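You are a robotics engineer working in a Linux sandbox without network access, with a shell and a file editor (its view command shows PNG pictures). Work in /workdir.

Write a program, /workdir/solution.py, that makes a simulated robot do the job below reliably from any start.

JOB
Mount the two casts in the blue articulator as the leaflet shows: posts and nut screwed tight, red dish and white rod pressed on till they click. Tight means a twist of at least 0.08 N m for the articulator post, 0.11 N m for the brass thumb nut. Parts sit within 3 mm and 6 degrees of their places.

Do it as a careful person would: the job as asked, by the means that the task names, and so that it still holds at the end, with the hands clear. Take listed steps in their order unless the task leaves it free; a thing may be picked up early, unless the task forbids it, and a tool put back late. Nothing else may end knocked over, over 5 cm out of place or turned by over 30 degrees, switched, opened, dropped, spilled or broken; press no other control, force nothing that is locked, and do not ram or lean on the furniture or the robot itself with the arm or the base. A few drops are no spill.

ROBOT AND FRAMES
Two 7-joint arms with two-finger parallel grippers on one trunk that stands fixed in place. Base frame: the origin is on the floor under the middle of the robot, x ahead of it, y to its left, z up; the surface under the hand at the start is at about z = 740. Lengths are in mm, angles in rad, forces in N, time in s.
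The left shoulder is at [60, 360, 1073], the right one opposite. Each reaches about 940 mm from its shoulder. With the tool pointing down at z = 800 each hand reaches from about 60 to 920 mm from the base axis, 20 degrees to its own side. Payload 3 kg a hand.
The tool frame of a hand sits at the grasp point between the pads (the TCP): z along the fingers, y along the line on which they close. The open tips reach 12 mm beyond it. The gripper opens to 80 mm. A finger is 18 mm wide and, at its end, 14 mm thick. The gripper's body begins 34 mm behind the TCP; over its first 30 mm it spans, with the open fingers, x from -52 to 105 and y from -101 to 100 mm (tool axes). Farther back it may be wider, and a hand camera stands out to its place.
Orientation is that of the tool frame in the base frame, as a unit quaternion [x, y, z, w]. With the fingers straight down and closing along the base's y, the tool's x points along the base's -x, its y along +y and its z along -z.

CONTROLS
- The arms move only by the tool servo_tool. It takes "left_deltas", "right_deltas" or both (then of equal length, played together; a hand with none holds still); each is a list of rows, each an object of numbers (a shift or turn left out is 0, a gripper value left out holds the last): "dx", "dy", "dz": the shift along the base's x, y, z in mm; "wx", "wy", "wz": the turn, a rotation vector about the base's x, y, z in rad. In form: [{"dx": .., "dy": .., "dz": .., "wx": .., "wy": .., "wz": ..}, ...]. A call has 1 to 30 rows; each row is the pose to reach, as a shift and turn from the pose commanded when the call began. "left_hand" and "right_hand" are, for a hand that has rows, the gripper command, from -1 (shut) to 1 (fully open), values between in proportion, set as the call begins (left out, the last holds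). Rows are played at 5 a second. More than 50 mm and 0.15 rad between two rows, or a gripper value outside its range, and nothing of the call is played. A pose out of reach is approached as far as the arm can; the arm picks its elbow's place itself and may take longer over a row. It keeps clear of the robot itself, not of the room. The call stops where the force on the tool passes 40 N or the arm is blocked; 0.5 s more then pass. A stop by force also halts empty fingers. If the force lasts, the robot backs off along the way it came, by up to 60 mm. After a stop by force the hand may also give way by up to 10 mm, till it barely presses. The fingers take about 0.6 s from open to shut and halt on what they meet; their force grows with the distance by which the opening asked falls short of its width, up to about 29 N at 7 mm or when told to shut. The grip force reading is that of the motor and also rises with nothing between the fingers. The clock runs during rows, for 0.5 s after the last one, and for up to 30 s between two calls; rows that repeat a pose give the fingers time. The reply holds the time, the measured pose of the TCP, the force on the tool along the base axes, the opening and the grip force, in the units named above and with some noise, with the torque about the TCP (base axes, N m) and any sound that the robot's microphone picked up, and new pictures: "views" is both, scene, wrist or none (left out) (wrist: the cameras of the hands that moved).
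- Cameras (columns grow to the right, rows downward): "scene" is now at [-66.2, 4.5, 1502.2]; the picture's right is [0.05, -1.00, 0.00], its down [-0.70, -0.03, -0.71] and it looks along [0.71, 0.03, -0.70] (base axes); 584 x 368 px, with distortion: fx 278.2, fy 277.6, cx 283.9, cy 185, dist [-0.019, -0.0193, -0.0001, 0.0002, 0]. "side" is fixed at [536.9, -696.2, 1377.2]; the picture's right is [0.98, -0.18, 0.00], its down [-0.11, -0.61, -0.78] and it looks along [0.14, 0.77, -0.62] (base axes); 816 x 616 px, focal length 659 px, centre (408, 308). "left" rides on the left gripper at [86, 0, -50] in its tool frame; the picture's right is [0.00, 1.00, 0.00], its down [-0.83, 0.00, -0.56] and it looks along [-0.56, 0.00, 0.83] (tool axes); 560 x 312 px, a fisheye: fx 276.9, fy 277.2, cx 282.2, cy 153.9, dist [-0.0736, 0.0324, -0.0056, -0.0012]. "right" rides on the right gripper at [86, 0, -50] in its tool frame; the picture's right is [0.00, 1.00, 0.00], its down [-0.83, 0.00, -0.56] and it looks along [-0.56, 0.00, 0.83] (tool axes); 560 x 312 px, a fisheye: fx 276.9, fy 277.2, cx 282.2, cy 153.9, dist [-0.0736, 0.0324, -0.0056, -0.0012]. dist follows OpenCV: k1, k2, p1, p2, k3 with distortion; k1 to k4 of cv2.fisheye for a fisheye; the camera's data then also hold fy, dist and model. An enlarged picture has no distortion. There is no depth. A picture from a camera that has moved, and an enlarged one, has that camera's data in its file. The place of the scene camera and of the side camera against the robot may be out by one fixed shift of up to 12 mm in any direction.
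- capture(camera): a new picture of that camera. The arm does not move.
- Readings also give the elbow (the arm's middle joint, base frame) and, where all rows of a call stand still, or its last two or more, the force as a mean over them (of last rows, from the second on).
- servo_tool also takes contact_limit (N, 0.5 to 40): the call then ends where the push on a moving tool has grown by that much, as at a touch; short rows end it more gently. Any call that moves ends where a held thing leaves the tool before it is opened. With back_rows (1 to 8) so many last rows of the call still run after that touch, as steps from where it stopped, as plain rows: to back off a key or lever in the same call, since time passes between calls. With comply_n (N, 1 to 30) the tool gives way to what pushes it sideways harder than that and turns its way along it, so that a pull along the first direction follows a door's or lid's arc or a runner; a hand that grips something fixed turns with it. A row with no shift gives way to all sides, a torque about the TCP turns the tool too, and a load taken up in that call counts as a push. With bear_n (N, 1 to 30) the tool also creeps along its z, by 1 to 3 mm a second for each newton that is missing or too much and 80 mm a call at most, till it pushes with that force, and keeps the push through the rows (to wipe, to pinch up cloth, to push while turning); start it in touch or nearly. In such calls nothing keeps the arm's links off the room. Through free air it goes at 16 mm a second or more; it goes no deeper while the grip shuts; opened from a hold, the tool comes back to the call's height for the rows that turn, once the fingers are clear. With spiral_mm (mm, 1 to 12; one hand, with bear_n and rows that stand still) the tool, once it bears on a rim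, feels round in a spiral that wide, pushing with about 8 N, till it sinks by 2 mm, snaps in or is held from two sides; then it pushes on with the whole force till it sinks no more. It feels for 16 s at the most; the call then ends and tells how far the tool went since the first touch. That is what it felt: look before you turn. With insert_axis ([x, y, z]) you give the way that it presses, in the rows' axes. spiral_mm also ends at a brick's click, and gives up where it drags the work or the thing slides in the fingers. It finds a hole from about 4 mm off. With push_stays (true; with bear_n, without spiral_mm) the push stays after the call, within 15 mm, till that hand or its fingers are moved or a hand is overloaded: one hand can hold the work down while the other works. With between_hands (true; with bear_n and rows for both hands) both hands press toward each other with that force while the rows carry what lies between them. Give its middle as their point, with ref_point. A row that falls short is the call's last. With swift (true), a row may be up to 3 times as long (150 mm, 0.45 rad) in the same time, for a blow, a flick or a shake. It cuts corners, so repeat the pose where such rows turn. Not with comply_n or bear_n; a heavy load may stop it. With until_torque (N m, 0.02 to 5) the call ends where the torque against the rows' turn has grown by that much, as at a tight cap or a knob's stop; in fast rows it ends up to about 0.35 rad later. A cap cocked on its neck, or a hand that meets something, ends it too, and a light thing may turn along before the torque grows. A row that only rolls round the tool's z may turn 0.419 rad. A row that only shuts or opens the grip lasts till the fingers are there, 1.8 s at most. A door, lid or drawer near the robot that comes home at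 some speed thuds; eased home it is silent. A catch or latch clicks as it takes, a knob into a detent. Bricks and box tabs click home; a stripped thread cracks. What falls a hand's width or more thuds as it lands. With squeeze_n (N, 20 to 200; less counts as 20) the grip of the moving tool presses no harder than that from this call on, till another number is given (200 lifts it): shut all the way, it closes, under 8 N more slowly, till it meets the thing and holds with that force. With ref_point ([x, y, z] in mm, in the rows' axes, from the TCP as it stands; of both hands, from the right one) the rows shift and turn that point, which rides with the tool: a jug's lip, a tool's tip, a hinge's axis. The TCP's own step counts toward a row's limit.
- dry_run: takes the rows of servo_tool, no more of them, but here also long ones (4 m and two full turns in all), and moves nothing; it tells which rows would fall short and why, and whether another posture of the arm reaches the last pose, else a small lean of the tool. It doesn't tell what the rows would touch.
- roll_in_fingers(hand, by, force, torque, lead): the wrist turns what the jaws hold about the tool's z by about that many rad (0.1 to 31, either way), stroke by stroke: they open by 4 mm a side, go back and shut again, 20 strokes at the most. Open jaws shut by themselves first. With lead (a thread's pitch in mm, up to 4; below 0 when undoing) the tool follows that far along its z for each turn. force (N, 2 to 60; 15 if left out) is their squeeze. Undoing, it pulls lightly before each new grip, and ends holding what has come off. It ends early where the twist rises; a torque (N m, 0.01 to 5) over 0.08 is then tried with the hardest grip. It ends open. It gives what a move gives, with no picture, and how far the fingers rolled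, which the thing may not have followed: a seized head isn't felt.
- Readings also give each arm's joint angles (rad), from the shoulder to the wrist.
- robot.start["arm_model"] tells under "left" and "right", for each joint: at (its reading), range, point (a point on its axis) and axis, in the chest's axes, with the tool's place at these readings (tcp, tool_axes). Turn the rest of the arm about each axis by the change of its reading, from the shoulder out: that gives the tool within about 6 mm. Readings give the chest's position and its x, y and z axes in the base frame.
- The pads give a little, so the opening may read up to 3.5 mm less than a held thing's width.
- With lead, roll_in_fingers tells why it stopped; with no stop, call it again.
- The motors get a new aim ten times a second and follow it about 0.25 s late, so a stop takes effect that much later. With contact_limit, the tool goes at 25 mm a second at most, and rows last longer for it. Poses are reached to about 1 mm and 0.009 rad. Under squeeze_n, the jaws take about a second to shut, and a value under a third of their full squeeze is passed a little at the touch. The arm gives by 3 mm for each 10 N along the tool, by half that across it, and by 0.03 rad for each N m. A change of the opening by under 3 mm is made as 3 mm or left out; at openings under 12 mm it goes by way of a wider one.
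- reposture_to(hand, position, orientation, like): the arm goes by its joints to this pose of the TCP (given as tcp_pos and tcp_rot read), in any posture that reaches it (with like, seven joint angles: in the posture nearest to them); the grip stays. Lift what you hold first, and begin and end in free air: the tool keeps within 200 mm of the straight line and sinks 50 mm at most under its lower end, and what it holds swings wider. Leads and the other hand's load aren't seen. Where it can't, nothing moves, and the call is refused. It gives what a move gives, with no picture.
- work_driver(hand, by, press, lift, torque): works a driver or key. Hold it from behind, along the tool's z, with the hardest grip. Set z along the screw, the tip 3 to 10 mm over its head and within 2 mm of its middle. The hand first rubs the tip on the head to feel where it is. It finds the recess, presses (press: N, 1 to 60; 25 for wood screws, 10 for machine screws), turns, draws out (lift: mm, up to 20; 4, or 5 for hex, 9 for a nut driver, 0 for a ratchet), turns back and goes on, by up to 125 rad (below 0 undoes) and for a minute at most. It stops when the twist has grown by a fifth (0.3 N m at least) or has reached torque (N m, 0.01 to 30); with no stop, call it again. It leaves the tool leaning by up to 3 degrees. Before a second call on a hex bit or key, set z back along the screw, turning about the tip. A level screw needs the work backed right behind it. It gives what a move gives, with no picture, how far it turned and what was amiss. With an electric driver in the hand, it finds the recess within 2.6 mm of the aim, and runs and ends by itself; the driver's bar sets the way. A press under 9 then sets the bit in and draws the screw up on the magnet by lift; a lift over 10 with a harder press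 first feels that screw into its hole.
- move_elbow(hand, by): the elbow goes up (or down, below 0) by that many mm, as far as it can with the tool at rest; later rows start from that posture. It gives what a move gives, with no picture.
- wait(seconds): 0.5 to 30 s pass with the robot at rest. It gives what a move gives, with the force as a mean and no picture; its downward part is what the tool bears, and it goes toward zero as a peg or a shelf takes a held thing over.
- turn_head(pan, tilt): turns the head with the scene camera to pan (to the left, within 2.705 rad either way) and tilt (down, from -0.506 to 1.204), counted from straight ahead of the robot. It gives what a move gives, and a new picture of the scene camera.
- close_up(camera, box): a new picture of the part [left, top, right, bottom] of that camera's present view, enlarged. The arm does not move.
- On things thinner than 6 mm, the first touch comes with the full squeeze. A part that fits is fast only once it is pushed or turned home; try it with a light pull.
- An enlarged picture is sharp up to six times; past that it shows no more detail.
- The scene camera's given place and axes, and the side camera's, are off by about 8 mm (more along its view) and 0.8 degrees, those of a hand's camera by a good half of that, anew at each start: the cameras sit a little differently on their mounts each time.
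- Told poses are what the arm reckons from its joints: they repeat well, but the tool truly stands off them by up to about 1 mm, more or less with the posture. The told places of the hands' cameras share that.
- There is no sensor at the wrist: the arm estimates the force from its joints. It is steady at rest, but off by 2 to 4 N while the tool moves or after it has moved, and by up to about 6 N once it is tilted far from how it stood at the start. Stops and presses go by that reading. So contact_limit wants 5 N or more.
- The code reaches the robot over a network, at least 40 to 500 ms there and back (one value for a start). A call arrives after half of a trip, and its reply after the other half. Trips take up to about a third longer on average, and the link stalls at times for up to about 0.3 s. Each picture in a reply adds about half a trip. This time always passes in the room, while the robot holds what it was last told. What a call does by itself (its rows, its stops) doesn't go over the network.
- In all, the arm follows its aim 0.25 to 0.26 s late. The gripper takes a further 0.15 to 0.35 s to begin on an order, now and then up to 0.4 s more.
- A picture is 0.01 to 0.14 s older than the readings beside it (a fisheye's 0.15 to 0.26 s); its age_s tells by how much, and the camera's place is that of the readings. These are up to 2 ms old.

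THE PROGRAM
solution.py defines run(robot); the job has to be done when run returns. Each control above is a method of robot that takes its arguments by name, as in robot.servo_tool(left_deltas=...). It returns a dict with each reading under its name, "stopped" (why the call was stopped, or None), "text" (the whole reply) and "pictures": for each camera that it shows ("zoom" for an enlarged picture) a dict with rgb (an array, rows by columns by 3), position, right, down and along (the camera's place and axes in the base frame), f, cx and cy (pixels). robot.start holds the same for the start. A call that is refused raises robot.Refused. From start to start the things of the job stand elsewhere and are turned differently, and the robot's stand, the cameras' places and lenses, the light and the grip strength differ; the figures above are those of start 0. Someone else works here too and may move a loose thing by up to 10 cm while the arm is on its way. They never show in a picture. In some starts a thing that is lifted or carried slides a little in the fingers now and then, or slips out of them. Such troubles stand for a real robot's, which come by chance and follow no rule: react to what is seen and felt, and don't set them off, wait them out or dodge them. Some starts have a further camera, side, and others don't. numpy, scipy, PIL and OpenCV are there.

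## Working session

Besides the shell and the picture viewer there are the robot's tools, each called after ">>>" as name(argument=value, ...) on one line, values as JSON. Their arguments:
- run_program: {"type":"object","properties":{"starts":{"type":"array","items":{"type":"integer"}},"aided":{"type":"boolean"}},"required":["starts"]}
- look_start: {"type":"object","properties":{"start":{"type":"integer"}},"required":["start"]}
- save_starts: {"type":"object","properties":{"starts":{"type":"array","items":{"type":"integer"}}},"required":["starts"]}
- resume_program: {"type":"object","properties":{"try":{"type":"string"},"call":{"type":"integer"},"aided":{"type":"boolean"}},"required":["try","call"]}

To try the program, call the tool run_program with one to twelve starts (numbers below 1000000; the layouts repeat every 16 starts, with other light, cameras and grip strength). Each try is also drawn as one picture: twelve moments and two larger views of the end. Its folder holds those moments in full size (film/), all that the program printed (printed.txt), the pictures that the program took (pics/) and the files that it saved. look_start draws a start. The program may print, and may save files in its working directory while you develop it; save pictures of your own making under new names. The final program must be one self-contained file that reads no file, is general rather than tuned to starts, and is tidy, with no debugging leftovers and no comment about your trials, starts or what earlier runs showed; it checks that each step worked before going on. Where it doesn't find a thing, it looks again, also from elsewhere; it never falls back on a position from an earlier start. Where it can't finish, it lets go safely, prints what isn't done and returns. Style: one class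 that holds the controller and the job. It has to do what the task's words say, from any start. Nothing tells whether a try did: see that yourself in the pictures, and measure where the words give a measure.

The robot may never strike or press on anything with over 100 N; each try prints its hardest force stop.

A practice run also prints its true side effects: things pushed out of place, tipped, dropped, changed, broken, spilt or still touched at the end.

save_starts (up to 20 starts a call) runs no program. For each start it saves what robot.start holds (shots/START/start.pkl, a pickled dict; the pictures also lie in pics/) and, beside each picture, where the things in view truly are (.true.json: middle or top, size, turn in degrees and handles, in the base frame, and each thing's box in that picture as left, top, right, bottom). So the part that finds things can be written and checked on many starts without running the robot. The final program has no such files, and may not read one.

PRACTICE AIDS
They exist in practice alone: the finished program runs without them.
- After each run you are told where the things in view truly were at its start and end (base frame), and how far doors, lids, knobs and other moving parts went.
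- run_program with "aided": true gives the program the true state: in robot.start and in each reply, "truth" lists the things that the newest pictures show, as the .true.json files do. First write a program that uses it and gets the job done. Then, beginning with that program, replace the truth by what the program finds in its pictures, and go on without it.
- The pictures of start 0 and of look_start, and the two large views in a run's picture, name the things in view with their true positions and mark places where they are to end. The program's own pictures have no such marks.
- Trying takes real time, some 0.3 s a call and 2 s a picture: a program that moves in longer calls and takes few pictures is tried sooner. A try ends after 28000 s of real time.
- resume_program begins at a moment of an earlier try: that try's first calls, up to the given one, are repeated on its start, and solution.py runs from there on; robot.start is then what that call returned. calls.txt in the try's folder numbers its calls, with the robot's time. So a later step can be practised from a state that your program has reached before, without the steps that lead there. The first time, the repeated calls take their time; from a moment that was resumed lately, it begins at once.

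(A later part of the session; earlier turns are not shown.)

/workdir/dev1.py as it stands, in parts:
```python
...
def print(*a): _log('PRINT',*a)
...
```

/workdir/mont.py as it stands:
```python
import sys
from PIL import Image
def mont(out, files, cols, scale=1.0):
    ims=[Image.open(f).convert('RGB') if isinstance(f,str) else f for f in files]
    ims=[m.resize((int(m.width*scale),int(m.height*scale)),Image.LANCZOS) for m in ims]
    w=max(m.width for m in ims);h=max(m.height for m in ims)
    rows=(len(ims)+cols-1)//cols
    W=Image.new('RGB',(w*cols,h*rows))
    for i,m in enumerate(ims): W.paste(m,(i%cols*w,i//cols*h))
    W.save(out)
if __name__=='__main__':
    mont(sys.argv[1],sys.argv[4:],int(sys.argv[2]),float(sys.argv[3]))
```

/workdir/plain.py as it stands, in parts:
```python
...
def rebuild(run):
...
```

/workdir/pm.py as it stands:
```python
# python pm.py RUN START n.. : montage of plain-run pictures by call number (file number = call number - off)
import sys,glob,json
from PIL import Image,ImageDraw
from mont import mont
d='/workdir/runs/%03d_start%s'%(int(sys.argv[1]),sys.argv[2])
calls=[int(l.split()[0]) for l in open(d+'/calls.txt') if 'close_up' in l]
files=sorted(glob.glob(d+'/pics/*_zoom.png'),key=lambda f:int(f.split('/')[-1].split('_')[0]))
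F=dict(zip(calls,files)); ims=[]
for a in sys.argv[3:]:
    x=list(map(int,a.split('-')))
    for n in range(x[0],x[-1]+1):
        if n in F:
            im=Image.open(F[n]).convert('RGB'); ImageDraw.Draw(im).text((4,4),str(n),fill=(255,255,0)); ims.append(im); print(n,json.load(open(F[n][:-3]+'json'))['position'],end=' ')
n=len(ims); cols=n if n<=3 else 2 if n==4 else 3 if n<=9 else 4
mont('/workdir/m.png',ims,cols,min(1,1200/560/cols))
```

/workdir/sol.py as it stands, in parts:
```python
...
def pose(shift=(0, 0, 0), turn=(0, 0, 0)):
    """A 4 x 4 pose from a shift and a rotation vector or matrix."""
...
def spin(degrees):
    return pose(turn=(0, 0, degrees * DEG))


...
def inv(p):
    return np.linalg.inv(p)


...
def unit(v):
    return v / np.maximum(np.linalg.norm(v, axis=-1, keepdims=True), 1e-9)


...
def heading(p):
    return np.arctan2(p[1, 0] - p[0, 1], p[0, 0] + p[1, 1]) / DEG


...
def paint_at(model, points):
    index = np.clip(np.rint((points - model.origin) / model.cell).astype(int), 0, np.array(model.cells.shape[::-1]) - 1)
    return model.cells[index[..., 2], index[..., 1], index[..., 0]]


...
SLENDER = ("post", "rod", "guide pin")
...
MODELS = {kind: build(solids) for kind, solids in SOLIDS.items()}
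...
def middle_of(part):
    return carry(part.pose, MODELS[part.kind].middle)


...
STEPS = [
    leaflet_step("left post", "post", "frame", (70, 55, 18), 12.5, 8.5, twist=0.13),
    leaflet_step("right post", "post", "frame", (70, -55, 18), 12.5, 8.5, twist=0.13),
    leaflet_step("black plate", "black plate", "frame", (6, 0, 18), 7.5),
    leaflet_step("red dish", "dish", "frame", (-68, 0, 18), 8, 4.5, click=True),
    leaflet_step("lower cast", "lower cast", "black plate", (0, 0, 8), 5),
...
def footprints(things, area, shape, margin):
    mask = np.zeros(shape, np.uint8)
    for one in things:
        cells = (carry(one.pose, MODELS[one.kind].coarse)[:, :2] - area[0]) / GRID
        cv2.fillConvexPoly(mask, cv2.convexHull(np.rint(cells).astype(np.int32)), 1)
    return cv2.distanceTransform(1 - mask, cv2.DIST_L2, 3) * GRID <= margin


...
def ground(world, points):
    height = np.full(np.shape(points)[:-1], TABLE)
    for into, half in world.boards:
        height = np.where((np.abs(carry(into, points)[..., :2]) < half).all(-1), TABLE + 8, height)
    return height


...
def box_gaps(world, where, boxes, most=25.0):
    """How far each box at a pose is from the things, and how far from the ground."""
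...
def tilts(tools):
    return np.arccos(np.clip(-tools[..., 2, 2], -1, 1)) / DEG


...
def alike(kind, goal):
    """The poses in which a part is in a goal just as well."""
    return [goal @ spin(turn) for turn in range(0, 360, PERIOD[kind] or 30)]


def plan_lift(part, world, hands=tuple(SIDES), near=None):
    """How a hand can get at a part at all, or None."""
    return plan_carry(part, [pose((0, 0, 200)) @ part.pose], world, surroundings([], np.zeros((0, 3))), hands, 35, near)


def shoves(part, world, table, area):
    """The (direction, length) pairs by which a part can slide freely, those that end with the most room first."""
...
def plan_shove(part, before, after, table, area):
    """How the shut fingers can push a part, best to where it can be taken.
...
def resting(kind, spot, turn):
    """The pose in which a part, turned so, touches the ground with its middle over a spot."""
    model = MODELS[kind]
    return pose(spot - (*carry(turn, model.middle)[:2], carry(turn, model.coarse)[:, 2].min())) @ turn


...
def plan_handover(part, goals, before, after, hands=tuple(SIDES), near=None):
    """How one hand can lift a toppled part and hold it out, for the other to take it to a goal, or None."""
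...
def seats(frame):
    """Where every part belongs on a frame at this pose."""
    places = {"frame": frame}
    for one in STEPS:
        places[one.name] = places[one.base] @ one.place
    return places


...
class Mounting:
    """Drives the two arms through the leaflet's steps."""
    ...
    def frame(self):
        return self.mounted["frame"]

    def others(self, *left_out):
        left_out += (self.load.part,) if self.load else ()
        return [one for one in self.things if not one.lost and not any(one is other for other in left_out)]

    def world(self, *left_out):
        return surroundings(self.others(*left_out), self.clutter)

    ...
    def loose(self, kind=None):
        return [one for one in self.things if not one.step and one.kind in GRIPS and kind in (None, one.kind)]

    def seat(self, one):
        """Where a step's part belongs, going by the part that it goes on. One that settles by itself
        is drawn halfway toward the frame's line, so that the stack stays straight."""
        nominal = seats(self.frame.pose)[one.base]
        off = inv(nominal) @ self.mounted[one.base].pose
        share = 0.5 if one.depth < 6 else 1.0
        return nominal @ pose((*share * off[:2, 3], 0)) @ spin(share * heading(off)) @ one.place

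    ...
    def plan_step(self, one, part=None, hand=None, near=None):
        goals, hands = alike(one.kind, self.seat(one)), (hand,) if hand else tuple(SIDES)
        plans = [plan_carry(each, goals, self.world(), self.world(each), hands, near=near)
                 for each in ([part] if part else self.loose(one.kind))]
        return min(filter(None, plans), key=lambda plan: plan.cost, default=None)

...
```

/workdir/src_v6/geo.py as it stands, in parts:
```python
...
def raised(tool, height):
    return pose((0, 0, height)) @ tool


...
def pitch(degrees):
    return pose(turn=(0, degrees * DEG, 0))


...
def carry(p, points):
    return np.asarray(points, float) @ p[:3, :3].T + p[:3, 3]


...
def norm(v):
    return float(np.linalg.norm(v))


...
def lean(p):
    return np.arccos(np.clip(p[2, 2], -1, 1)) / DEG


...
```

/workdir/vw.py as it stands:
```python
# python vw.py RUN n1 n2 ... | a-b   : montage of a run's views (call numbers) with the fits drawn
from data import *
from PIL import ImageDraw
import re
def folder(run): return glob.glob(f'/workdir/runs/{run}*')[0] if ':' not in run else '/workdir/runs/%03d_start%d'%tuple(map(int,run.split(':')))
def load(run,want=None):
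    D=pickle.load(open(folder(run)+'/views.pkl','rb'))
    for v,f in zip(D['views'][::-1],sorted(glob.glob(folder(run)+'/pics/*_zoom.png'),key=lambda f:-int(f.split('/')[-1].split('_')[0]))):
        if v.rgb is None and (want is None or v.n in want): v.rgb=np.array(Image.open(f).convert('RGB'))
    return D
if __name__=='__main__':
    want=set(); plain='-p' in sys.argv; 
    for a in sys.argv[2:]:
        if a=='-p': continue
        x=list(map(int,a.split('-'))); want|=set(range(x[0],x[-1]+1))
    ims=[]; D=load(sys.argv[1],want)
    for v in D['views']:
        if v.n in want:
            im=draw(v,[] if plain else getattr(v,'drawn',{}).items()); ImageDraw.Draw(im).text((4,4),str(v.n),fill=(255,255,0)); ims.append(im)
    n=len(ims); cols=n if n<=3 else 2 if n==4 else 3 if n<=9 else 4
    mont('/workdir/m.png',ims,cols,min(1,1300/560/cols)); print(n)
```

```bash
cd /workdir && python pm.py 31 95 376-381 390-402
```

```text
376 [629.0, 218.1, 982.1] 378 [784.7, 341.0, 900.6] 379 [784.7, 341.0, 900.7] 381 [665.7, 272.7, 885.0] 390 [692.0, 277.9, 1035.6] 392 [645.4, 101.2, 1003.0] 395 [813.5, 209.7, 1053.4] 397 [784.0, 189.5, 961.2] 399 [679.0, 297.0, 864.0] 401 [576.0, 205.6, 934.3] 402 [576.1, 205.7, 934.2] 
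```

View /workdir/m.png

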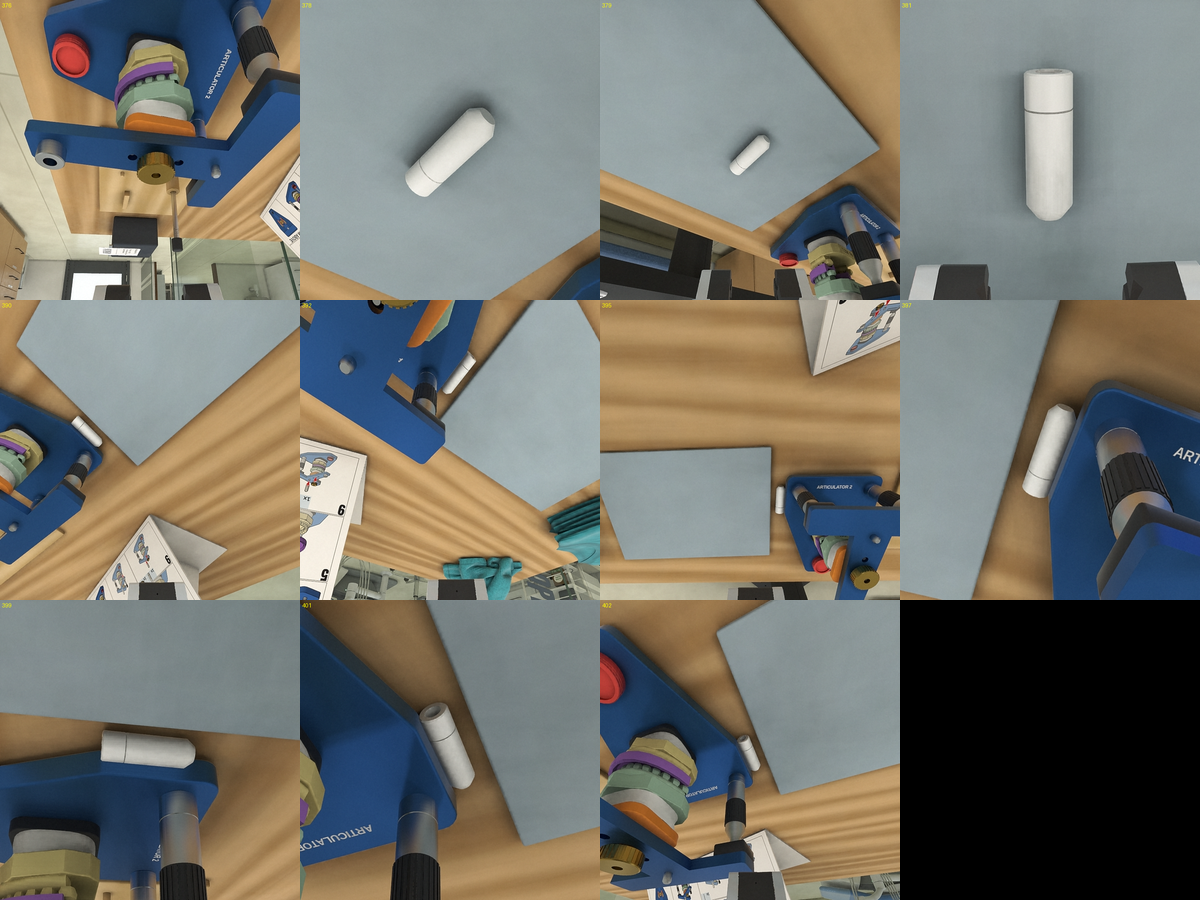

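```bash
cd /workdir && cat t24.py; echo ------; cat t22.py | head -60; echo -----; grep -n -A32 "^GRIPS" src/parts.py; grep -n -B2 -A22 "^STEPS" src/parts.py; cat plain.py; nproc; free -g
```

```text
from t22 import *
m.at_work=set(); rng=np.random.default_rng(int(sys.argv[1]))
m.things=[t for t in m.things if t.kind!='black plate' or not setattr(t,'pose',pose((651,222,748)))]
for kind,turn in (('dish',90),('nut',90),('lower cast',80),('upper cast',100),('bite record',70),('post',90),('guide pin',90),('rod',90),('black plate',180),('dish',180)):
  line=f'{kind} {turn}:'
  for rep in range(3):
    p=(m.loose(kind) or [m.mounted['left post']])[0]; old=p.pose; one=[s for s in STEPS if s.kind==kind][0]; W=m.world(p)
    while 1:
        sp=np.r_[rng.uniform(640,800),rng.uniform(-120,280),0]; sp[2]=ground(W,sp)
        p.pose=resting(kind,sp,spin(rng.uniform(0,360))@pitch(turn)@spin(rng.integers(4)*90))
        if box_gaps(W,raised(p.pose,6),np.array([(MODELS[kind].low,MODELS[kind].high)]))[0][0]>3: break
    t=time.time(); later=m.rehearsal(one,p); after=surroundings(m.others(p),m.clutter); S=seats(m.frame.pose)[one.name]; L=surroundings(later,m.clutter)
    h=plan_carry(p,alike(kind,S),m.world(),L); how='direct'
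    if not h and not plan_lift(p,m.world()):
        table=ndimage.binary_erosion(m.wood|footprints(m.others(),m.area,m.wood.shape,14),iterations=8); s=plan_shove(p,m.world(),after,table,m.area)
        how='STUCK' if not s else f'shove{(s.end-s.start)[:2,3].round()} t{tilts(s.start):.0f} '+str(bool(plan_lift(Record(kind=kind,failed=[],pose=s.end@inv(s.start)@p.pose),after)))
    elif not h:
        h=plan_relay(p,S,m.world(),after,L,m.spots_for(p,after)); how='relay'
        if not h: h=plan_handover(p,m.world(),after,m.spots_for(p,after),m.frame.pose[:3,3]); how='hand'
    line+=f' | {sp[:2].round()} {how} {d(h)} %.0fs'%(time.time()-t); p.pose=old
  print(line,flush=True)
------
from data import *
import sol, __main__
S=pickle.load(open('runs/016_start6/state_137.pkl','rb'))
m=Mounting.__new__(Mounting); m.__dict__.update(S)
def d(p): return 'NONE' if not p else f'{p.hand[0]}{p.cost:.0f} w{p.width:.0f} {tilts(p.part.pose@p.grasp):.0f}/{tilts(p.goal@p.grasp):.0f}'+(f' a{p.aside}' if p.aside else '')
if __name__=='__main__':
  t=time.time(); print(d(m.plan_step(STEP_NAMED['black plate'])),time.time()-t)
  for kind,turn in (('black plate',180),('dish',180),('dish',90),('nut',180),('lower cast',180),('upper cast',180),('upper cast',90),('orange plate',150),('bow',180)):
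    p=m.loose(kind)[0]; old=p.pose; R=spin(20)@pitch(turn)
    p.pose=pose((690,200,748-carry(R,MODELS[kind].coarse)[:,2].min()))@R
    t=time.time(); w=m.world(p); h=plan_handover(p,m.world(),w,m.spots_for(p,w),m.frame.pose[:3,3])
    print(kind,turn,d(h),h and (h.goal[:3,3].round(),h.then.width,round(tilts(h.then.grasp)),round(tilts(h.goal@h.then.grasp))),'%.0fs'%(time.time()-t),flush=True); p.pose=old
-----
159:GRIPS = {
160-    "frame": grip((-68, 0, 23.3), [90], 6),
161-    "post": grip((0, 0, 74), AROUND, 21) + grip((0, 0, 56), AROUND, 21.6, 1) + grip((0, 0, 25), AROUND, 20, 8),
162-    "black plate": plate_grips(5),
163-    "dish": grip((0, 0, 7), AROUND, 32) + end_grip(13, 6),
164-    "lower cast": base_grips(22, 0) + plaster_grips(7, 5),
165-    "bite record": [one for angle in (0, 0.45, -0.45, 0.72, -0.72, 1.0, -1.0) for one in arch_grip(angle)]
166-                   + grip((3, 0, 5), [0], 71, 9),
167-    "upper cast": plaster_grips(35, 0) + base_grips(21, 6),
168-    "orange plate": plate_grips(10.3) + grip((0, 0, 29), range(0, 180, 30), 6, 8),
169-    "bow": [one for x in (26, 36, 14, 2, -10, -40) for one in grip((x, 0, 18), [0], 36.3 + x / 11.6, abs(x - 26) / 4)]
170-           + grip((64, 32, 18), [90], 30, 10) + grip((64, -32, 18), [90], 30, 10),
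171-    "nut": grip((0, 0, 8.6), AROUND, 27.2) + end_grip(14, 6),
172-    "rod": [one for z in (29, 35, 22, 9) for one in grip((0, 0, z), AROUND, 14, abs(z - 29) / 15)] + end_grip(44, 2),
173-    "guide pin": grip((0, 0, 131), AROUND, 16) + grip((0, 0, 100), AROUND, 8, 4) + grip((0, 0, 65), AROUND, 8, 10),
174-}
175-
176-
177-def leaflet_step(name, kind, base, place, depth, proud=2.5, twist=0.0, click=False):
178-    """A part's place in the axes of its base, how deep it goes on there, how far it may stand proud
179-    once it has engaged, and how it is made fast."""
180-    return Record(name=name, kind=kind, base=base, place=pose(place), depth=depth, proud=proud,
181-                  twist=twist, click=click)
182-
183-
184-STEPS = [
185-    leaflet_step("left post", "post", "frame", (70, 55, 18), 12.5, 8.5, twist=0.13),
186-    leaflet_step("right post", "post", "frame", (70, -55, 18), 12.5, 8.5, twist=0.13),
187-    leaflet_step("black plate", "black plate", "frame", (6, 0, 18), 7.5),
188-    leaflet_step("red dish", "dish", "frame", (-68, 0, 18), 8, 4.5, click=True),
189-    leaflet_step("lower cast", "lower cast", "black plate", (0, 0, 8), 5),
190-    leaflet_step("bite record", "bite record", "lower cast", (0, 0, 39.3), 4),
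191-    leaflet_step("upper cast", "upper cast", "bite record", (0, 0, 6.2), 4),
182-
183-
184:STEPS = [
185-    leaflet_step("left post", "post", "frame", (70, 55, 18), 12.5, 8.5, twist=0.13),
186-    leaflet_step("right post", "post", "frame", (70, -55, 18), 12.5, 8.5, twist=0.13),
187-    leaflet_step("black plate", "black plate", "frame", (6, 0, 18), 7.5),
188-    leaflet_step("red dish", "dish", "frame", (-68, 0, 18), 8, 4.5, click=True),
189-    leaflet_step("lower cast", "lower cast", "black plate", (0, 0, 8), 5),
190-    leaflet_step("bite record", "bite record", "lower cast", (0, 0, 39.3), 4),
191-    leaflet_step("upper cast", "upper cast", "bite record", (0, 0, 6.2), 4),
192-    leaflet_step("orange plate", "orange plate", "upper cast", (0, 0, 38), 5.5),
193-    leaflet_step("bow", "bow", "orange plate", (0, 0, 1.3), 22),
194-    leaflet_step("nut", "nut", "bow", (0, 0, 22), 11, 8.8, twist=0.17),
195-    leaflet_step("white rod", "rod", "bow", (48, 0, 22), 10, 6, click=True),
196-    leaflet_step("guide pin", "guide pin", "bow", (-74, 0, -82.8), 116.8, 108),
197-]
198-STEP_NAMED = {one.name: one for one in STEPS}
from st import *
import json
def rebuild(run):
    d=folder(run)
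    calls=[int(l.split()[0]) for l in open(d+'/calls.txt') if 'close_up' in l]
    files=sorted(glob.glob(d+'/pics/*_zoom.png'),key=lambda f:int(f.split('/')[-1].split('_')[0]))
    F=dict(zip(calls,files)); m=Mounting.__new__(Mounting); m.load=None; m.mounted={}; m.fast=set(); m.clutter=np.zeros((0,3))
    m.lenses={h:Record(mount=np.eye(4),gain=np.ones(3)) for h in SIDES}
    def V(n,h,w=80):
        p=json.load(open(F[n][:-3]+'json')); p['rgb']=np.array(Image.open(F[n]).convert('RGB')); v=make_view(p,m.lenses[h],w); v.n=n; return v
    views=[]; where=None
    for i,h in enumerate(SIDES):
        c=calls[1+10*i:11+10*i]; fg=[V(c[0],h,30),V(c[1],h)]; m.lenses[h].gain=white_balance(fg[-1])
        above=[V(n,h) for n in c[2:6]]; around=[V(n,h) for n in c[6:]]
        fo=find('frame',above,square(np.array([760,30]),220),[])
        where,sc=calibrate(m.lenses[h],fo.pose,around+above[2:],fg); views+=above+around[:2]
    m.take_stock(where,views)
    return m,views,V
2
               total        used        free      shared  buff/cache   available
Mem:               3           0           3           0           0           3
Swap:              0           0           0
```

```bash
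cd /workdir && cat st.py data.py; cat > t60.py <<'E'
from plain import *
m,views,V=rebuild('31:95')
m.at_work=set(); m.assembly_views=defaultdict(list)
print([f'{t.kind}{t.pose[:3,3].round()}' for t in m.things], m.table_edge)
pickle.dump({k:v for k,v in m.__dict__.items()},open('w95.pkl','wb'))
E
time python t60.py
```

```text
from vw import *
def state(run,n):
    m=Mounting.__new__(Mounting); m.__dict__.update(pickle.load(open(folder(run)+f'/state_{n}.pkl','rb'))); [t.__dict__.setdefault('passed',0) for t in m.things]; m.__dict__.setdefault('table_edge',522); return m
def vws(run,a,b): return [v for v in load(run,set(range(a,b+1)))['views'] if a<=v.n<=b]
def d(p): return 'NONE' if not p else f'{p.hand[0]}{p.cost:.0f} w{p.width:.0f} {tilts(p.part.pose@p.grasp):.0f}/{tilts(p.goal@p.grasp):.0f}'+(f' a{p.aside}' if p.aside else '')
def f(p): return '(%.1f %.1f %.1f|y%.1f l%.1f)'%(*p[:3,3],heading(p),lean(p))
import pickle,glob,sys,time
from sol import *
from mont import mont
from PIL import Image
STARTS=[0,1,2,4,5,7,8,10,12,13,14,15]
NAMES={'blue articulator frame':'frame','black mounting plate':'black plate','yellow lower cast':'lower cast','purple bite record':'bite record','green upper cast':'upper cast','orange mounting plate':'orange plate','blue articulator bow':'bow','guide pin':'guide pin','articulator post':'post','red guide dish':'dish','brass thumb nut':'nut','white rest rod':'rod'}
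def views(s,run='011'): return pickle.load(open(f'/workdir/runs/{run}_start{s}/views.pkl','rb'))
def truths(T):
    out=[]
    for t in T:
        if t['name'] in NAMES:
            k=NAMES[t['name']]; m=MODELS[k]; c=(m.low+m.high)/2
            if k=='frame': c=np.array([0,0,15.])
            out.append((k,pose(t['centre'])@spin(t['yaw']+90)@pose(-c),t))
    return out
def draw(v,items,scale=1,crop=None):
    im=cv2.resize(v.rgb,None,fx=scale,fy=scale,interpolation=cv2.INTER_CUBIC)
    for k,T in items:
        m=MODELS[k]; idx,o=visible_edges(m,carry(inv(T),eye_pose(v)[:3,3]))[:2]
        u,_=project(v,carry(T,m.place[idx]))
        for p,q in zip(u,o):
            if abs(p).max()<2000: cv2.circle(im,tuple(np.rint(((p+.5)*scale-.5)*16).astype(int)),10,(255,0,255) if q else (0,255,0),-1,cv2.LINE_AA,4)
    if crop is not None:
        c=project(v,crop[0])[0]*scale; r=crop[1]*scale; im=cv2.getRectSubPix(im,(int(2*r),int(2*r)),tuple(map(float,c)))
    return Image.fromarray(im)
def calibrated(s):
    V=views(s); cal=pickle.load(open('/workdir/cal.pkl','rb'))
    for h in SIDES:
        L=V[h]['finger'][0].lens; L.mount,L.gain,_=cal[s,h]
    V['all']=[v for h in SIDES for v in V[h]['survey']+V[h]['frame']]
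    for v in V['all']+[V['scene']]: v.carried=[]
    return V
['frame[751.  81. 740.]', 'bow[ 707. -210.  748.]', 'orange plate[734. 304. 748.]', 'bite record[602. 378. 748.]', 'dish[737. 220. 748.]', 'lower cast[639. 305. 748.]', 'upper cast[737. 385. 748.]', 'black plate[639. 217. 748.]', 'nut[657. -39. 748.]', 'post[763. -55. 748.]', 'post[701. -54. 748.]', 'guide pin[ 729. -103.  748.]', 'rod[ 653. -112.  755.]', 'cast board[684. 311. 738.]', 'parts board[ 701. -154.  738.]'] 522.7246623578669
real	0m18.359s
user	0m18.686s
sys	0m0.163s
```

```bash
cd /workdir && cat > rec.py <<'E'
from st import *
import copy
def staged(k,fx=652,src='w95.pkl'):
    m=Mounting.__new__(Mounting); m.__dict__.update(pickle.load(open(src,'rb')))
    F=m.frame.pose.copy(); F[0,3]=fx; m.frame.pose=F; P=seats(F)
    for one in STEPS[:k]:
        p=m.loose(one.kind)[0]; p.pose=P[one.name]; p.step=one.name; m.mounted[one.name]=p
    return m,STEPS[k],m.loose(STEPS[k].kind)[0]
def table_of(m):
    return ndimage.binary_erosion(ndimage.binary_fill_holes(m.wood|footprints(m.others(),m.area,m.wood.shape,14)),iterations=8)
def recover(m,one,p,depth=0):
    t=time.time()
    h=m.plan_step(one,p)
    if h: return 'direct'
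    if lean(p.pose)>45 and plan_handover(p,alike(one.kind,m.seat(one)),m.world(),m.world(p)): return 'hand'
    if plan_lift(p,m.world()): return 'lift'
    for o in m.loose():
        if o is not p and norm(middle_of(o)-middle_of(p))<160 and plan_lift(o,m.world()) and plan_lift(p,m.world(o)): return 'neighbour'
    if depth>1: return 'STUCK'
    s=plan_shove(p,m.world(),m.world(p),table_of(m),m.area)
    if not s: return 'STUCK'
    way=(s.end-s.start)[:3,3]; p.pose=pose(way*(1-4/norm(way)))@p.pose; p.pose=raised(p.pose,(ground(m.world(p),carry(p.pose,MODELS[p.kind].coarse))-carry(p.pose,MODELS[p.kind].coarse)[:,2]).max()) if getattr(s,'drops',False) else p.pose
    return f'shove{way[:2].round()}t{tilts(s.start):.0f} '+recover(m,one,p,depth+1)
if __name__=='__main__':
    m,one,p=staged(10); p.pose=resting('rod',np.array([702,160.,740]),pitch(90))
    t=time.time(); print(recover(m,one,p),time.time()-t)
    print(shoves(p,m.world(p),table_of(m),m.area))
E
time python rec.py; grep -n -A22 "^def build" src/geo.py
```

```text
STUCK 112.84635210037231
[(array([0.93969262, 0.34202014, 0.        ]), 20)]
169:def build(solids, spacing=1.5, cell=0.5):
170-    """A model from (rings, colour) pairs: samples of its edges and its skin, and cells that hold its colours."""
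171-    columns = zip(*(edge_samples(rings, role in HOLLOWS and role, spacing) for rings, role in solids))
172-    place, along, one, two, length = map(np.concatenate, columns)
173-    corners = np.concatenate([rings.reshape(-1, 3) for rings, _ in solids])
174-    low, high = corners.min(0), corners.max(0)
175-    origin = low - 2 * cell
176-    cells = np.zeros(np.ceil((high - origin) / cell).astype(int)[::-1] + 3, np.uint8)
177-    for rings, role in solids:
178-        heights = rings[:, 0, 2]
179-        for k, layer in enumerate(cells):
180-            z = origin[2] + k * cell
181-            if heights[0] - 1e-6 <= z <= heights[-1] + 1e-6:
182-                i = min(np.searchsorted(heights, z, "right"), len(heights) - 1)
183-                mix = (z - heights[i - 1]) / max(heights[i] - heights[i - 1], 1e-9)
184-                ring = (rings[i - 1] * (1 - mix) + rings[i] * mix - origin)[:, :2] / cell
185-                paint = 0 if role in HOLLOWS else list(COLOURS).index(role)
186-                cv2.fillPoly(layer, [np.rint(ring * 16).astype(np.int32)], paint, shift=4)
187-    skin = np.argwhere((cells > 0) & ~ndimage.binary_erosion(cells > 0))[:, ::-1] * cell + origin
188-    skin = thinned(skin, spacing)
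189-    model = Record(place=place, along=along, one=one, two=two, length=length, outward=unit(one + two),
190-                   low=low, high=high, middle=(low + high) / 2, radius=norm(high - low) / 2,
191-                   cells=cells, origin=origin, cell=cell, skin=skin)
real	1m53.909s
user	1m59.228s
sys	0m2.634s
```

```bash
cd /workdir; sed -n 191,232p src/geo.py; cat > t61.py <<'E'
from rec import *
import cProfile,pstats
m,one,p=staged(10); p.pose=resting('rod',np.array([702,160.,740]),pitch(90))
for name,fn in (('step',lambda:m.plan_step(one,p)),('hand',lambda:plan_handover(p,alike(one.kind,m.seat(one)),m.world(),m.world(p))),('lift',lambda:plan_lift(p,m.world())),('shove',lambda:plan_shove(p,m.world(),m.world(p),table_of(m),m.area))):
    t=time.time(); print(name,bool(fn()),'%.1f'%(time.time()-t),flush=True)
E
timeout 300 python t61.py
```

```text
                   cells=cells, origin=origin, cell=cell, skin=skin)
    model.colour = paint_at(model, place - 0.9 * model.outward)
    model.tinted = skin[paint_at(model, skin) > STEEL]
    model.coarse = thinned(skin, 3)
    return model


def paint_at(model, points):
    index = np.clip(np.rint((points - model.origin) / model.cell).astype(int), 0, np.array(model.cells.shape[::-1]) - 1)
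    return model.cells[index[..., 2], index[..., 1], index[..., 0]]


def shadowed(model, points, eye):
    """Which points (in the model's axes) the model hides from the eye."""
    ray = unit(eye - points)
    slope = np.where(np.abs(ray) < 1e-6, 1e-6, ray)
    a, b = (model.low - points) / slope, (model.high - points) / slope
    enter = np.maximum(np.minimum(a, b).max(1), 0.8)
    leave = np.minimum(np.maximum(a, b).min(1), np.linalg.norm(eye - points, axis=1))
    hit = leave > enter
    steps = enter[hit, None] + (leave - enter)[hit, None] * np.linspace(0, 1, 24) ** 1.5
    hit[hit] = paint_at(model, points[hit, None] + ray[hit, None] * steps[..., None]).any(axis=1)
    return hit


def visible_edges(model, eye, others=(), every=1):
    """The edge samples that an eye (in the model's axes) sees: indices, which are plain outlines, and weights.

    A flat face that is seen at a glancing angle mirrors its surroundings, so its near edge counts and not its far one.
    """
    ray = unit(eye - model.place)
    a, b = dot(model.one, ray), dot(model.two, ray)
    sharp = dot(model.one, model.two) < 0.8
    outline = (a * b < 0) & ~(sharp & (np.maximum(a, b) < 0.35))
    crease = sharp & (a > 0) & (b > 0)
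    weight = np.select([outline, crease & (np.minimum(a, b) < 0.35), crease], [1.0, 1.0, 0.5], 0.25)
    index = np.flatnonzero((a * b < 0) | crease)[::every]
    lifted = model.place[index] + model.outward[index]
    seen = (paint_at(model, lifted) == 0) & ~shadowed(model, lifted, eye)
    for other, into in others:
        seen[seen] = ~shadowed(other, carry(into, lifted[seen]), carry(into, eye))
    return index[seen], outline[index[seen]], weight[index[seen]]
step False 0.9
hand False 91.7
lift False 5.4
shove False 1.3
```

```bash
cd /workdir && python - <<'E'
s=open('rec.py').read()
s=s.replace("""    if lean(p.pose)>45 and plan_handover(p,alike(one.kind,m.seat(one)),m.world(),m.world(p)): return 'hand'
""","")
s=s[:s.index("if __name__")]+'''
TURNS={'post':[90],'rod':[90],'guide pin':[90],'dish':[0,180],'nut':[0,180],'black plate':[0,180],'orange plate':[0,150],'lower cast':[0,180,80],'upper cast':[0,180,100],'bite record':[0,180],'bow':[0,180]}
def overlap(m,p,where):
    pts=carry(where,MODELS[p.kind].coarse)
    return any(paint_at(MODELS[o.kind],carry(inv(o.pose),pts)).any() for o in m.others(p) if norm(middle_of(o)-pts.mean(0))<MODELS[o.kind].radius+MODELS[p.kind].radius)
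def fallen(m,p,rng,mode):
    W=m.world(p); F=m.frame.pose
    for _ in range(3000):
        turn=spin(rng.uniform(0,360))@pitch(rng.choice(TURNS[p.kind]))
        if mode=='top':
            sp=carry(F,(rng.uniform(-70,85),rng.uniform(-65,65),18.6)); where=resting(p.kind,sp,turn)
            pts=carry(inv(F)@where,MODELS[p.kind].coarse); pts[:,2]=12
            if paint_at(MODELS['frame'],pts).astype(bool).mean()>0.8 and not overlap(m,p,where): return where
            continue
        if mode=='touch' and p.kind in SLENDER:
            turn=spin(heading(F)+rng.choice([0,180,22,-22,158,202,90,270]))@pitch(90)
        sp=carry(F,(rng.uniform(-90,150),rng.uniform(-170,170),0)); sp[2]=ground(W,sp)+0.6
        where=resting(p.kind,sp,turn)
        if overlap(m,p,where) or box_gaps(W,raised(where,6),np.array([(MODELS[p.kind].low,MODELS[p.kind].high)]))[0][0]<0.1: continue
        if mode=='touch':
            way=unit((F[:3,3]-sp)*(1,1,0))
            for _ in range(200):
                nxt=pose(way)@where
                if overlap(m,p,nxt): break
                where=nxt
            if abs(ground(W,carry(where,MODELS[p.kind].middle))-sp[2])>2: continue
        return where
def cases(k,n=4,fx=652):
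    m,one,p=staged(k,fx); rng=np.random.default_rng(k)
    for mode in ('touch','near','top'):
        for i in range(n+2*(mode=='touch')):
            where=fallen(m,p,rng,mode)
            if where is not None: yield m,one,p,mode,i,where
if __name__=='__main__':
    for k in map(int,sys.argv[1:]):
        for m,one,p,mode,i,where in cases(k):
            p.pose=where; t=time.time(); L=inv(m.frame.pose)@where
            print(k,one.name,mode,i,carry(L,MODELS[p.kind].middle).round(),'lean %.0f'%lean(where),recover(m,one,p),'%.0fs'%(time.time()-t),flush=True)
'''
open('rec.py','w').write(s)
E
(OMP_NUM_THREADS=1 python rec.py 10 9 11 1 3 0 > recA.txt 2>&1 &) ; OMP_NUM_THREADS=1 timeout 560 python rec.py 2 4 5 6 7 8 > recB.txt 2>&1; cat recA.txt recB.txt | grep -c . ; grep -h -E "STUCK|Error" recA.txt recB.txt
```

```text
96
10 white rod touch 0 [-51.  57.   8.] lean 90 STUCK 17s
10 white rod touch 1 [-40.  61.   8.] lean 90 STUCK 17s
10 white rod touch 2 [112.   5.   8.] lean 90 STUCK 21s
10 white rod touch 4 [-47.  50.   8.] lean 90 STUCK 18s
10 white rod touch 5 [ -4. -76.   8.] lean 90 STUCK 25s
10 white rod near 3 [139. -34.   8.] lean 90 STUCK 22s
10 white rod top 0 [ -4. -51.  26.] lean 90 shove[23. -8.]t28 shove[24.  0.]t28 STUCK 154s
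10 white rod top 1 [ 68. -16.  26.] lean 90 STUCK 27s
10 white rod top 2 [45. -8. 26.] lean 90 STUCK 34s
10 white rod top 3 [64. -1. 26.] lean 90 STUCK 30s
5 bite record touch 0 [113.  39.   6.] lean 0 STUCK 13s
5 bite record touch 5 [113. -38.   6.] lean 0 STUCK 19s
5 bite record near 3 [137. -43.   6.] lean 0 shove[-18. -15.]t15 STUCK 32s
5 bite record top 0 [ 41. -40.  24.] lean 0 STUCK 14s
5 bite record top 1 [ 69. -46.  24.] lean 0 STUCK 15s
5 bite record top 2 [ 67. -13.  24.] lean 180 STUCK 14s
6 upper cast top 2 [62. 14. 40.] lean 180 shove[ 12. -21.]t28 STUCK 26s
6 upper cast top 3 [69.  3. 48.] lean 100 STUCK 9s
7 orange plate top 0 [79. -4. 33.] lean 150 STUCK 29s
7 orange plate top 1 [67. -1. 36.] lean 0 STUCK 31s
7 orange plate top 2 [ 77. -17.  33.] lean 150 STUCK 26s
7 orange plate top 3 [74. -8. 36.] lean 0 STUCK 31s
```

```bash
cd /workdir; sleep 500; cat recA.txt | cut -c1-110; echo; cut -c1-110 recB.txt | grep -v -E "direct|lift"
```

```text
10 white rod touch 0 [-51.  57.   8.] lean 90 STUCK 17s
10 white rod touch 1 [-40.  61.   8.] lean 90 STUCK 17s
10 white rod touch 2 [112.   5.   8.] lean 90 STUCK 21s
10 white rod touch 3 [-41. -66.   8.] lean 90 direct 1s
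10 white rod touch 4 [-47.  50.   8.] lean 90 STUCK 18s
10 white rod touch 5 [ -4. -76.   8.] lean 90 STUCK 25s
10 white rod near 0 [  15. -153.   16.] lean 90 lift 1s
10 white rod near 1 [ -29. -108.   16.] lean 90 direct 1s
10 white rod near 2 [ 40. 157.  16.] lean 90 direct 0s
10 white rod near 3 [139. -34.   8.] lean 90 STUCK 22s
10 white rod top 0 [ -4. -51.  26.] lean 90 shove[23. -8.]t28 shove[24.  0.]t28 STUCK 154s
10 white rod top 1 [ 68. -16.  26.] lean 90 STUCK 27s
10 white rod top 2 [45. -8. 26.] lean 90 STUCK 34s
10 white rod top 3 [64. -1. 26.] lean 90 STUCK 30s
9 nut touch 0 [-73.  93.   8.] lean 0 direct 7s
9 nut touch 1 [145. 129.   8.] lean 180 lift 1s
9 nut touch 2 [-46. -57.   8.] lean 0 STUCK 73s
9 nut touch 3 [-12.  71.   8.] lean 0 direct 19s
9 nut touch 4 [104.  -0.   8.] lean 180 STUCK 22s
9 nut touch 5 [103.  59.   8.] lean 180 STUCK 17s
9 nut near 0 [ 26. 119.  16.] lean 0 direct 4s
9 nut near 1 [-58. -78.   8.] lean 180 lift 1s
9 nut near 2 [ -82. -103.    8.] lean 0 direct 3s
9 nut near 3 [-75. -63.   8.] lean 0 direct 7s
9 nut top 0 [ 70. -12.  26.] lean 180 STUCK 32s
9 nut top 1 [ 67. -28.  26.] lean 0 STUCK 63s
9 nut top 2 [ 54. -32.  26.] lean 180 STUCK 30s
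9 nut top 3 [ 71. -24.  26.] lean 180 STUCK 26s
11 guide pin touch 0 [  49. -143.   17.] lean 90 lift 3s
11 guide pin touch 1 [ 36. 142.  17.] lean 90 direct 0s
11 guide pin touch 2 [-35. 116.  17.] lean 90 direct 0s
11 guide pin touch 3 [-70. -86.   9.] lean 90 direct 0s
11 guide pin touch 4 [ -64. -104.    9.] lean 90 direct 1s
11 guide pin touch 5 [-76. 100.   9.] lean 90 shove[-34.  28.]t15 direct 3s
11 guide pin near 0 [-28. 163.  17.] lean 90 direct 0s
11 guide pin near 1 [-53. 102.  17.] lean 90 lift 4s
11 guide pin near 2 [  46. -149.   17.] lean 90 shove[-79.  29.]t15 direct 5s
11 guide pin near 3 [ 114. -123.   17.] lean 90 lift 4s
11 guide pin top 0 [65. 12. 27.] lean 90 shove[  4. -24.]t28 STUCK 34s
11 guide pin top 1 [29. 30. 27.] lean 90 shove[23. -8.]t28 shove[23. -8.]t42 STUCK 65s
11 guide pin top 2 [21. 34. 27.] lean 90 shove[24.  0.]t42 shove[23. -8.]t28 STUCK 55s
11 guide pin top 3 [62. 10. 27.] lean 90 shove[ 18. -15.]t42 STUCK 48s
1 right post touch 0 [-50. 137.  19.] lean 90 direct 0s
1 right post touch 1 [101.   3.  11.] lean 90 STUCK 19s
1 right post touch 2 [ -26. -133.   19.] lean 90 direct 0s
1 right post touch 3 [-50. 145.  19.] lean 90 direct 0s
1 right post touch 4 [-61. -48.  11.] lean 90 shove[ 18. -15.]t0 shove[ 18. -15.]t42 STUCK 45s
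1 right post touch 5 [-59. -94.  11.] lean 90 direct 0s
1 right post near 0 [ 3. 99. 19.] lean 90 direct 1s
1 right post near 1 [-72. 157.  11.] lean 90 lift 1s
1 right post near 2 [ -82. -106.   11.] lean 90 direct 0s
1 right post near 3 [ -79. -111.   11.] lean 90 direct 0s
1 right post top 0 [ 23. -31.  29.] lean 90 direct 1s
1 right post top 1 [-3. 24. 29.] lean 90 lift 1s
1 right post top 2 [ 66. -11.  29.] lean 90 lift 1s
1 right post top 3 [34. 25. 29.] lean 90 lift 2s
3 red dish touch 0 [ -16. -141.   15.] lean 180 lift 1s
3 red dish touch 1 [106.  52.   7.] lean 0 direct 6s
3 red dish touch 2 [-48.  59.   7.] lean 180 lift 1s
3 red dish touch 3 [105. -67.   7.] lean 0 STUCK 42s
3 red dish touch 4 [106.  32.   7.] lean 180 lift 2s
3 red dish touch 5 [-66.  52.   7.] lean 180 lift 1s
3 red dish near 0 [128. -36.   7.] lean 0 direct 4s
3 red dish near 1 [131.  21.   7.] lean 0 direct 3s
3 red dish near 2 [107. -84.   7.] lean 180 lift 1s
3 red dish near 3 [ -31. -120.   15.] lean 180 lift 1s
3 red dish top 0 [-50. -11.  25.] lean 0 direct 3s
3 red dish top 1 [49. -1. 25.] lean 180 lift 3s
3 red dish top 2 [ 10. -44.  25.] lean 0 direct 6s
3 red dish top 3 [33. 49. 25.] lean 0 direct 8s
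0 left post touch 0 [ 107. -146.   19.] lean 90 neighbour 9s
0 left post touch 1 [101.  12.  11.] lean 90 STUCK 15s
0 left post touch 2 [  11. -155.   19.] lean 90 lift 2s
0 left post touch 3 [ -24. -107.   19.] lean 90 lift 2s
0 left post touch 4 [-58. -69.  11.] lean 90 direct 0s
0 left post touch 5 [  99. -152.   19.] lean 90 direct 0s
0 left post near 0 [117. 130.  19.] lean 90 direct 0s
0 left post near 1 [146.  24.  11.] lean 90 lift 0s
0 left post near 2 [ 141. -145.   19.] lean 90 lift 1s

4 lower cast near 2 [ 134. -163.   30.] lean 0 neighbour 6s
4 lower cast near 3 [ 125. -124.   38.] lean 80 neighbour 3s
5 bite record touch 0 [113.  39.   6.] lean 0 STUCK 13s
5 bite record touch 5 [113. -38.   6.] lean 0 STUCK 19s
5 bite record near 3 [137. -43.   6.] lean 0 shove[-18. -15.]t15 STUCK 32s
5 bite record top 0 [ 41. -40.  24.] lean 0 STUCK 14s
5 bite record top 1 [ 69. -46.  24.] lean 0 STUCK 15s
5 bite record top 2 [ 67. -13.  24.] lean 180 STUCK 14s
6 upper cast touch 4 [  37. -117.   38.] lean 100 shove[23. -8.]t0 shove[84.  0.]t28 neighbour 58s
6 upper cast top 2 [62. 14. 40.] lean 180 shove[ 12. -21.]t28 STUCK 26s
6 upper cast top 3 [69.  3. 48.] lean 100 STUCK 9s
7 orange plate top 0 [79. -4. 33.] lean 150 STUCK 29s
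7 orange plate top 1 [67. -1. 36.] lean 0 STUCK 31s
7 orange plate top 2 [ 77. -17.  33.] lean 150 STUCK 26s
7 orange plate top 3 [74. -8. 36.] lean 0 STUCK 31s
```

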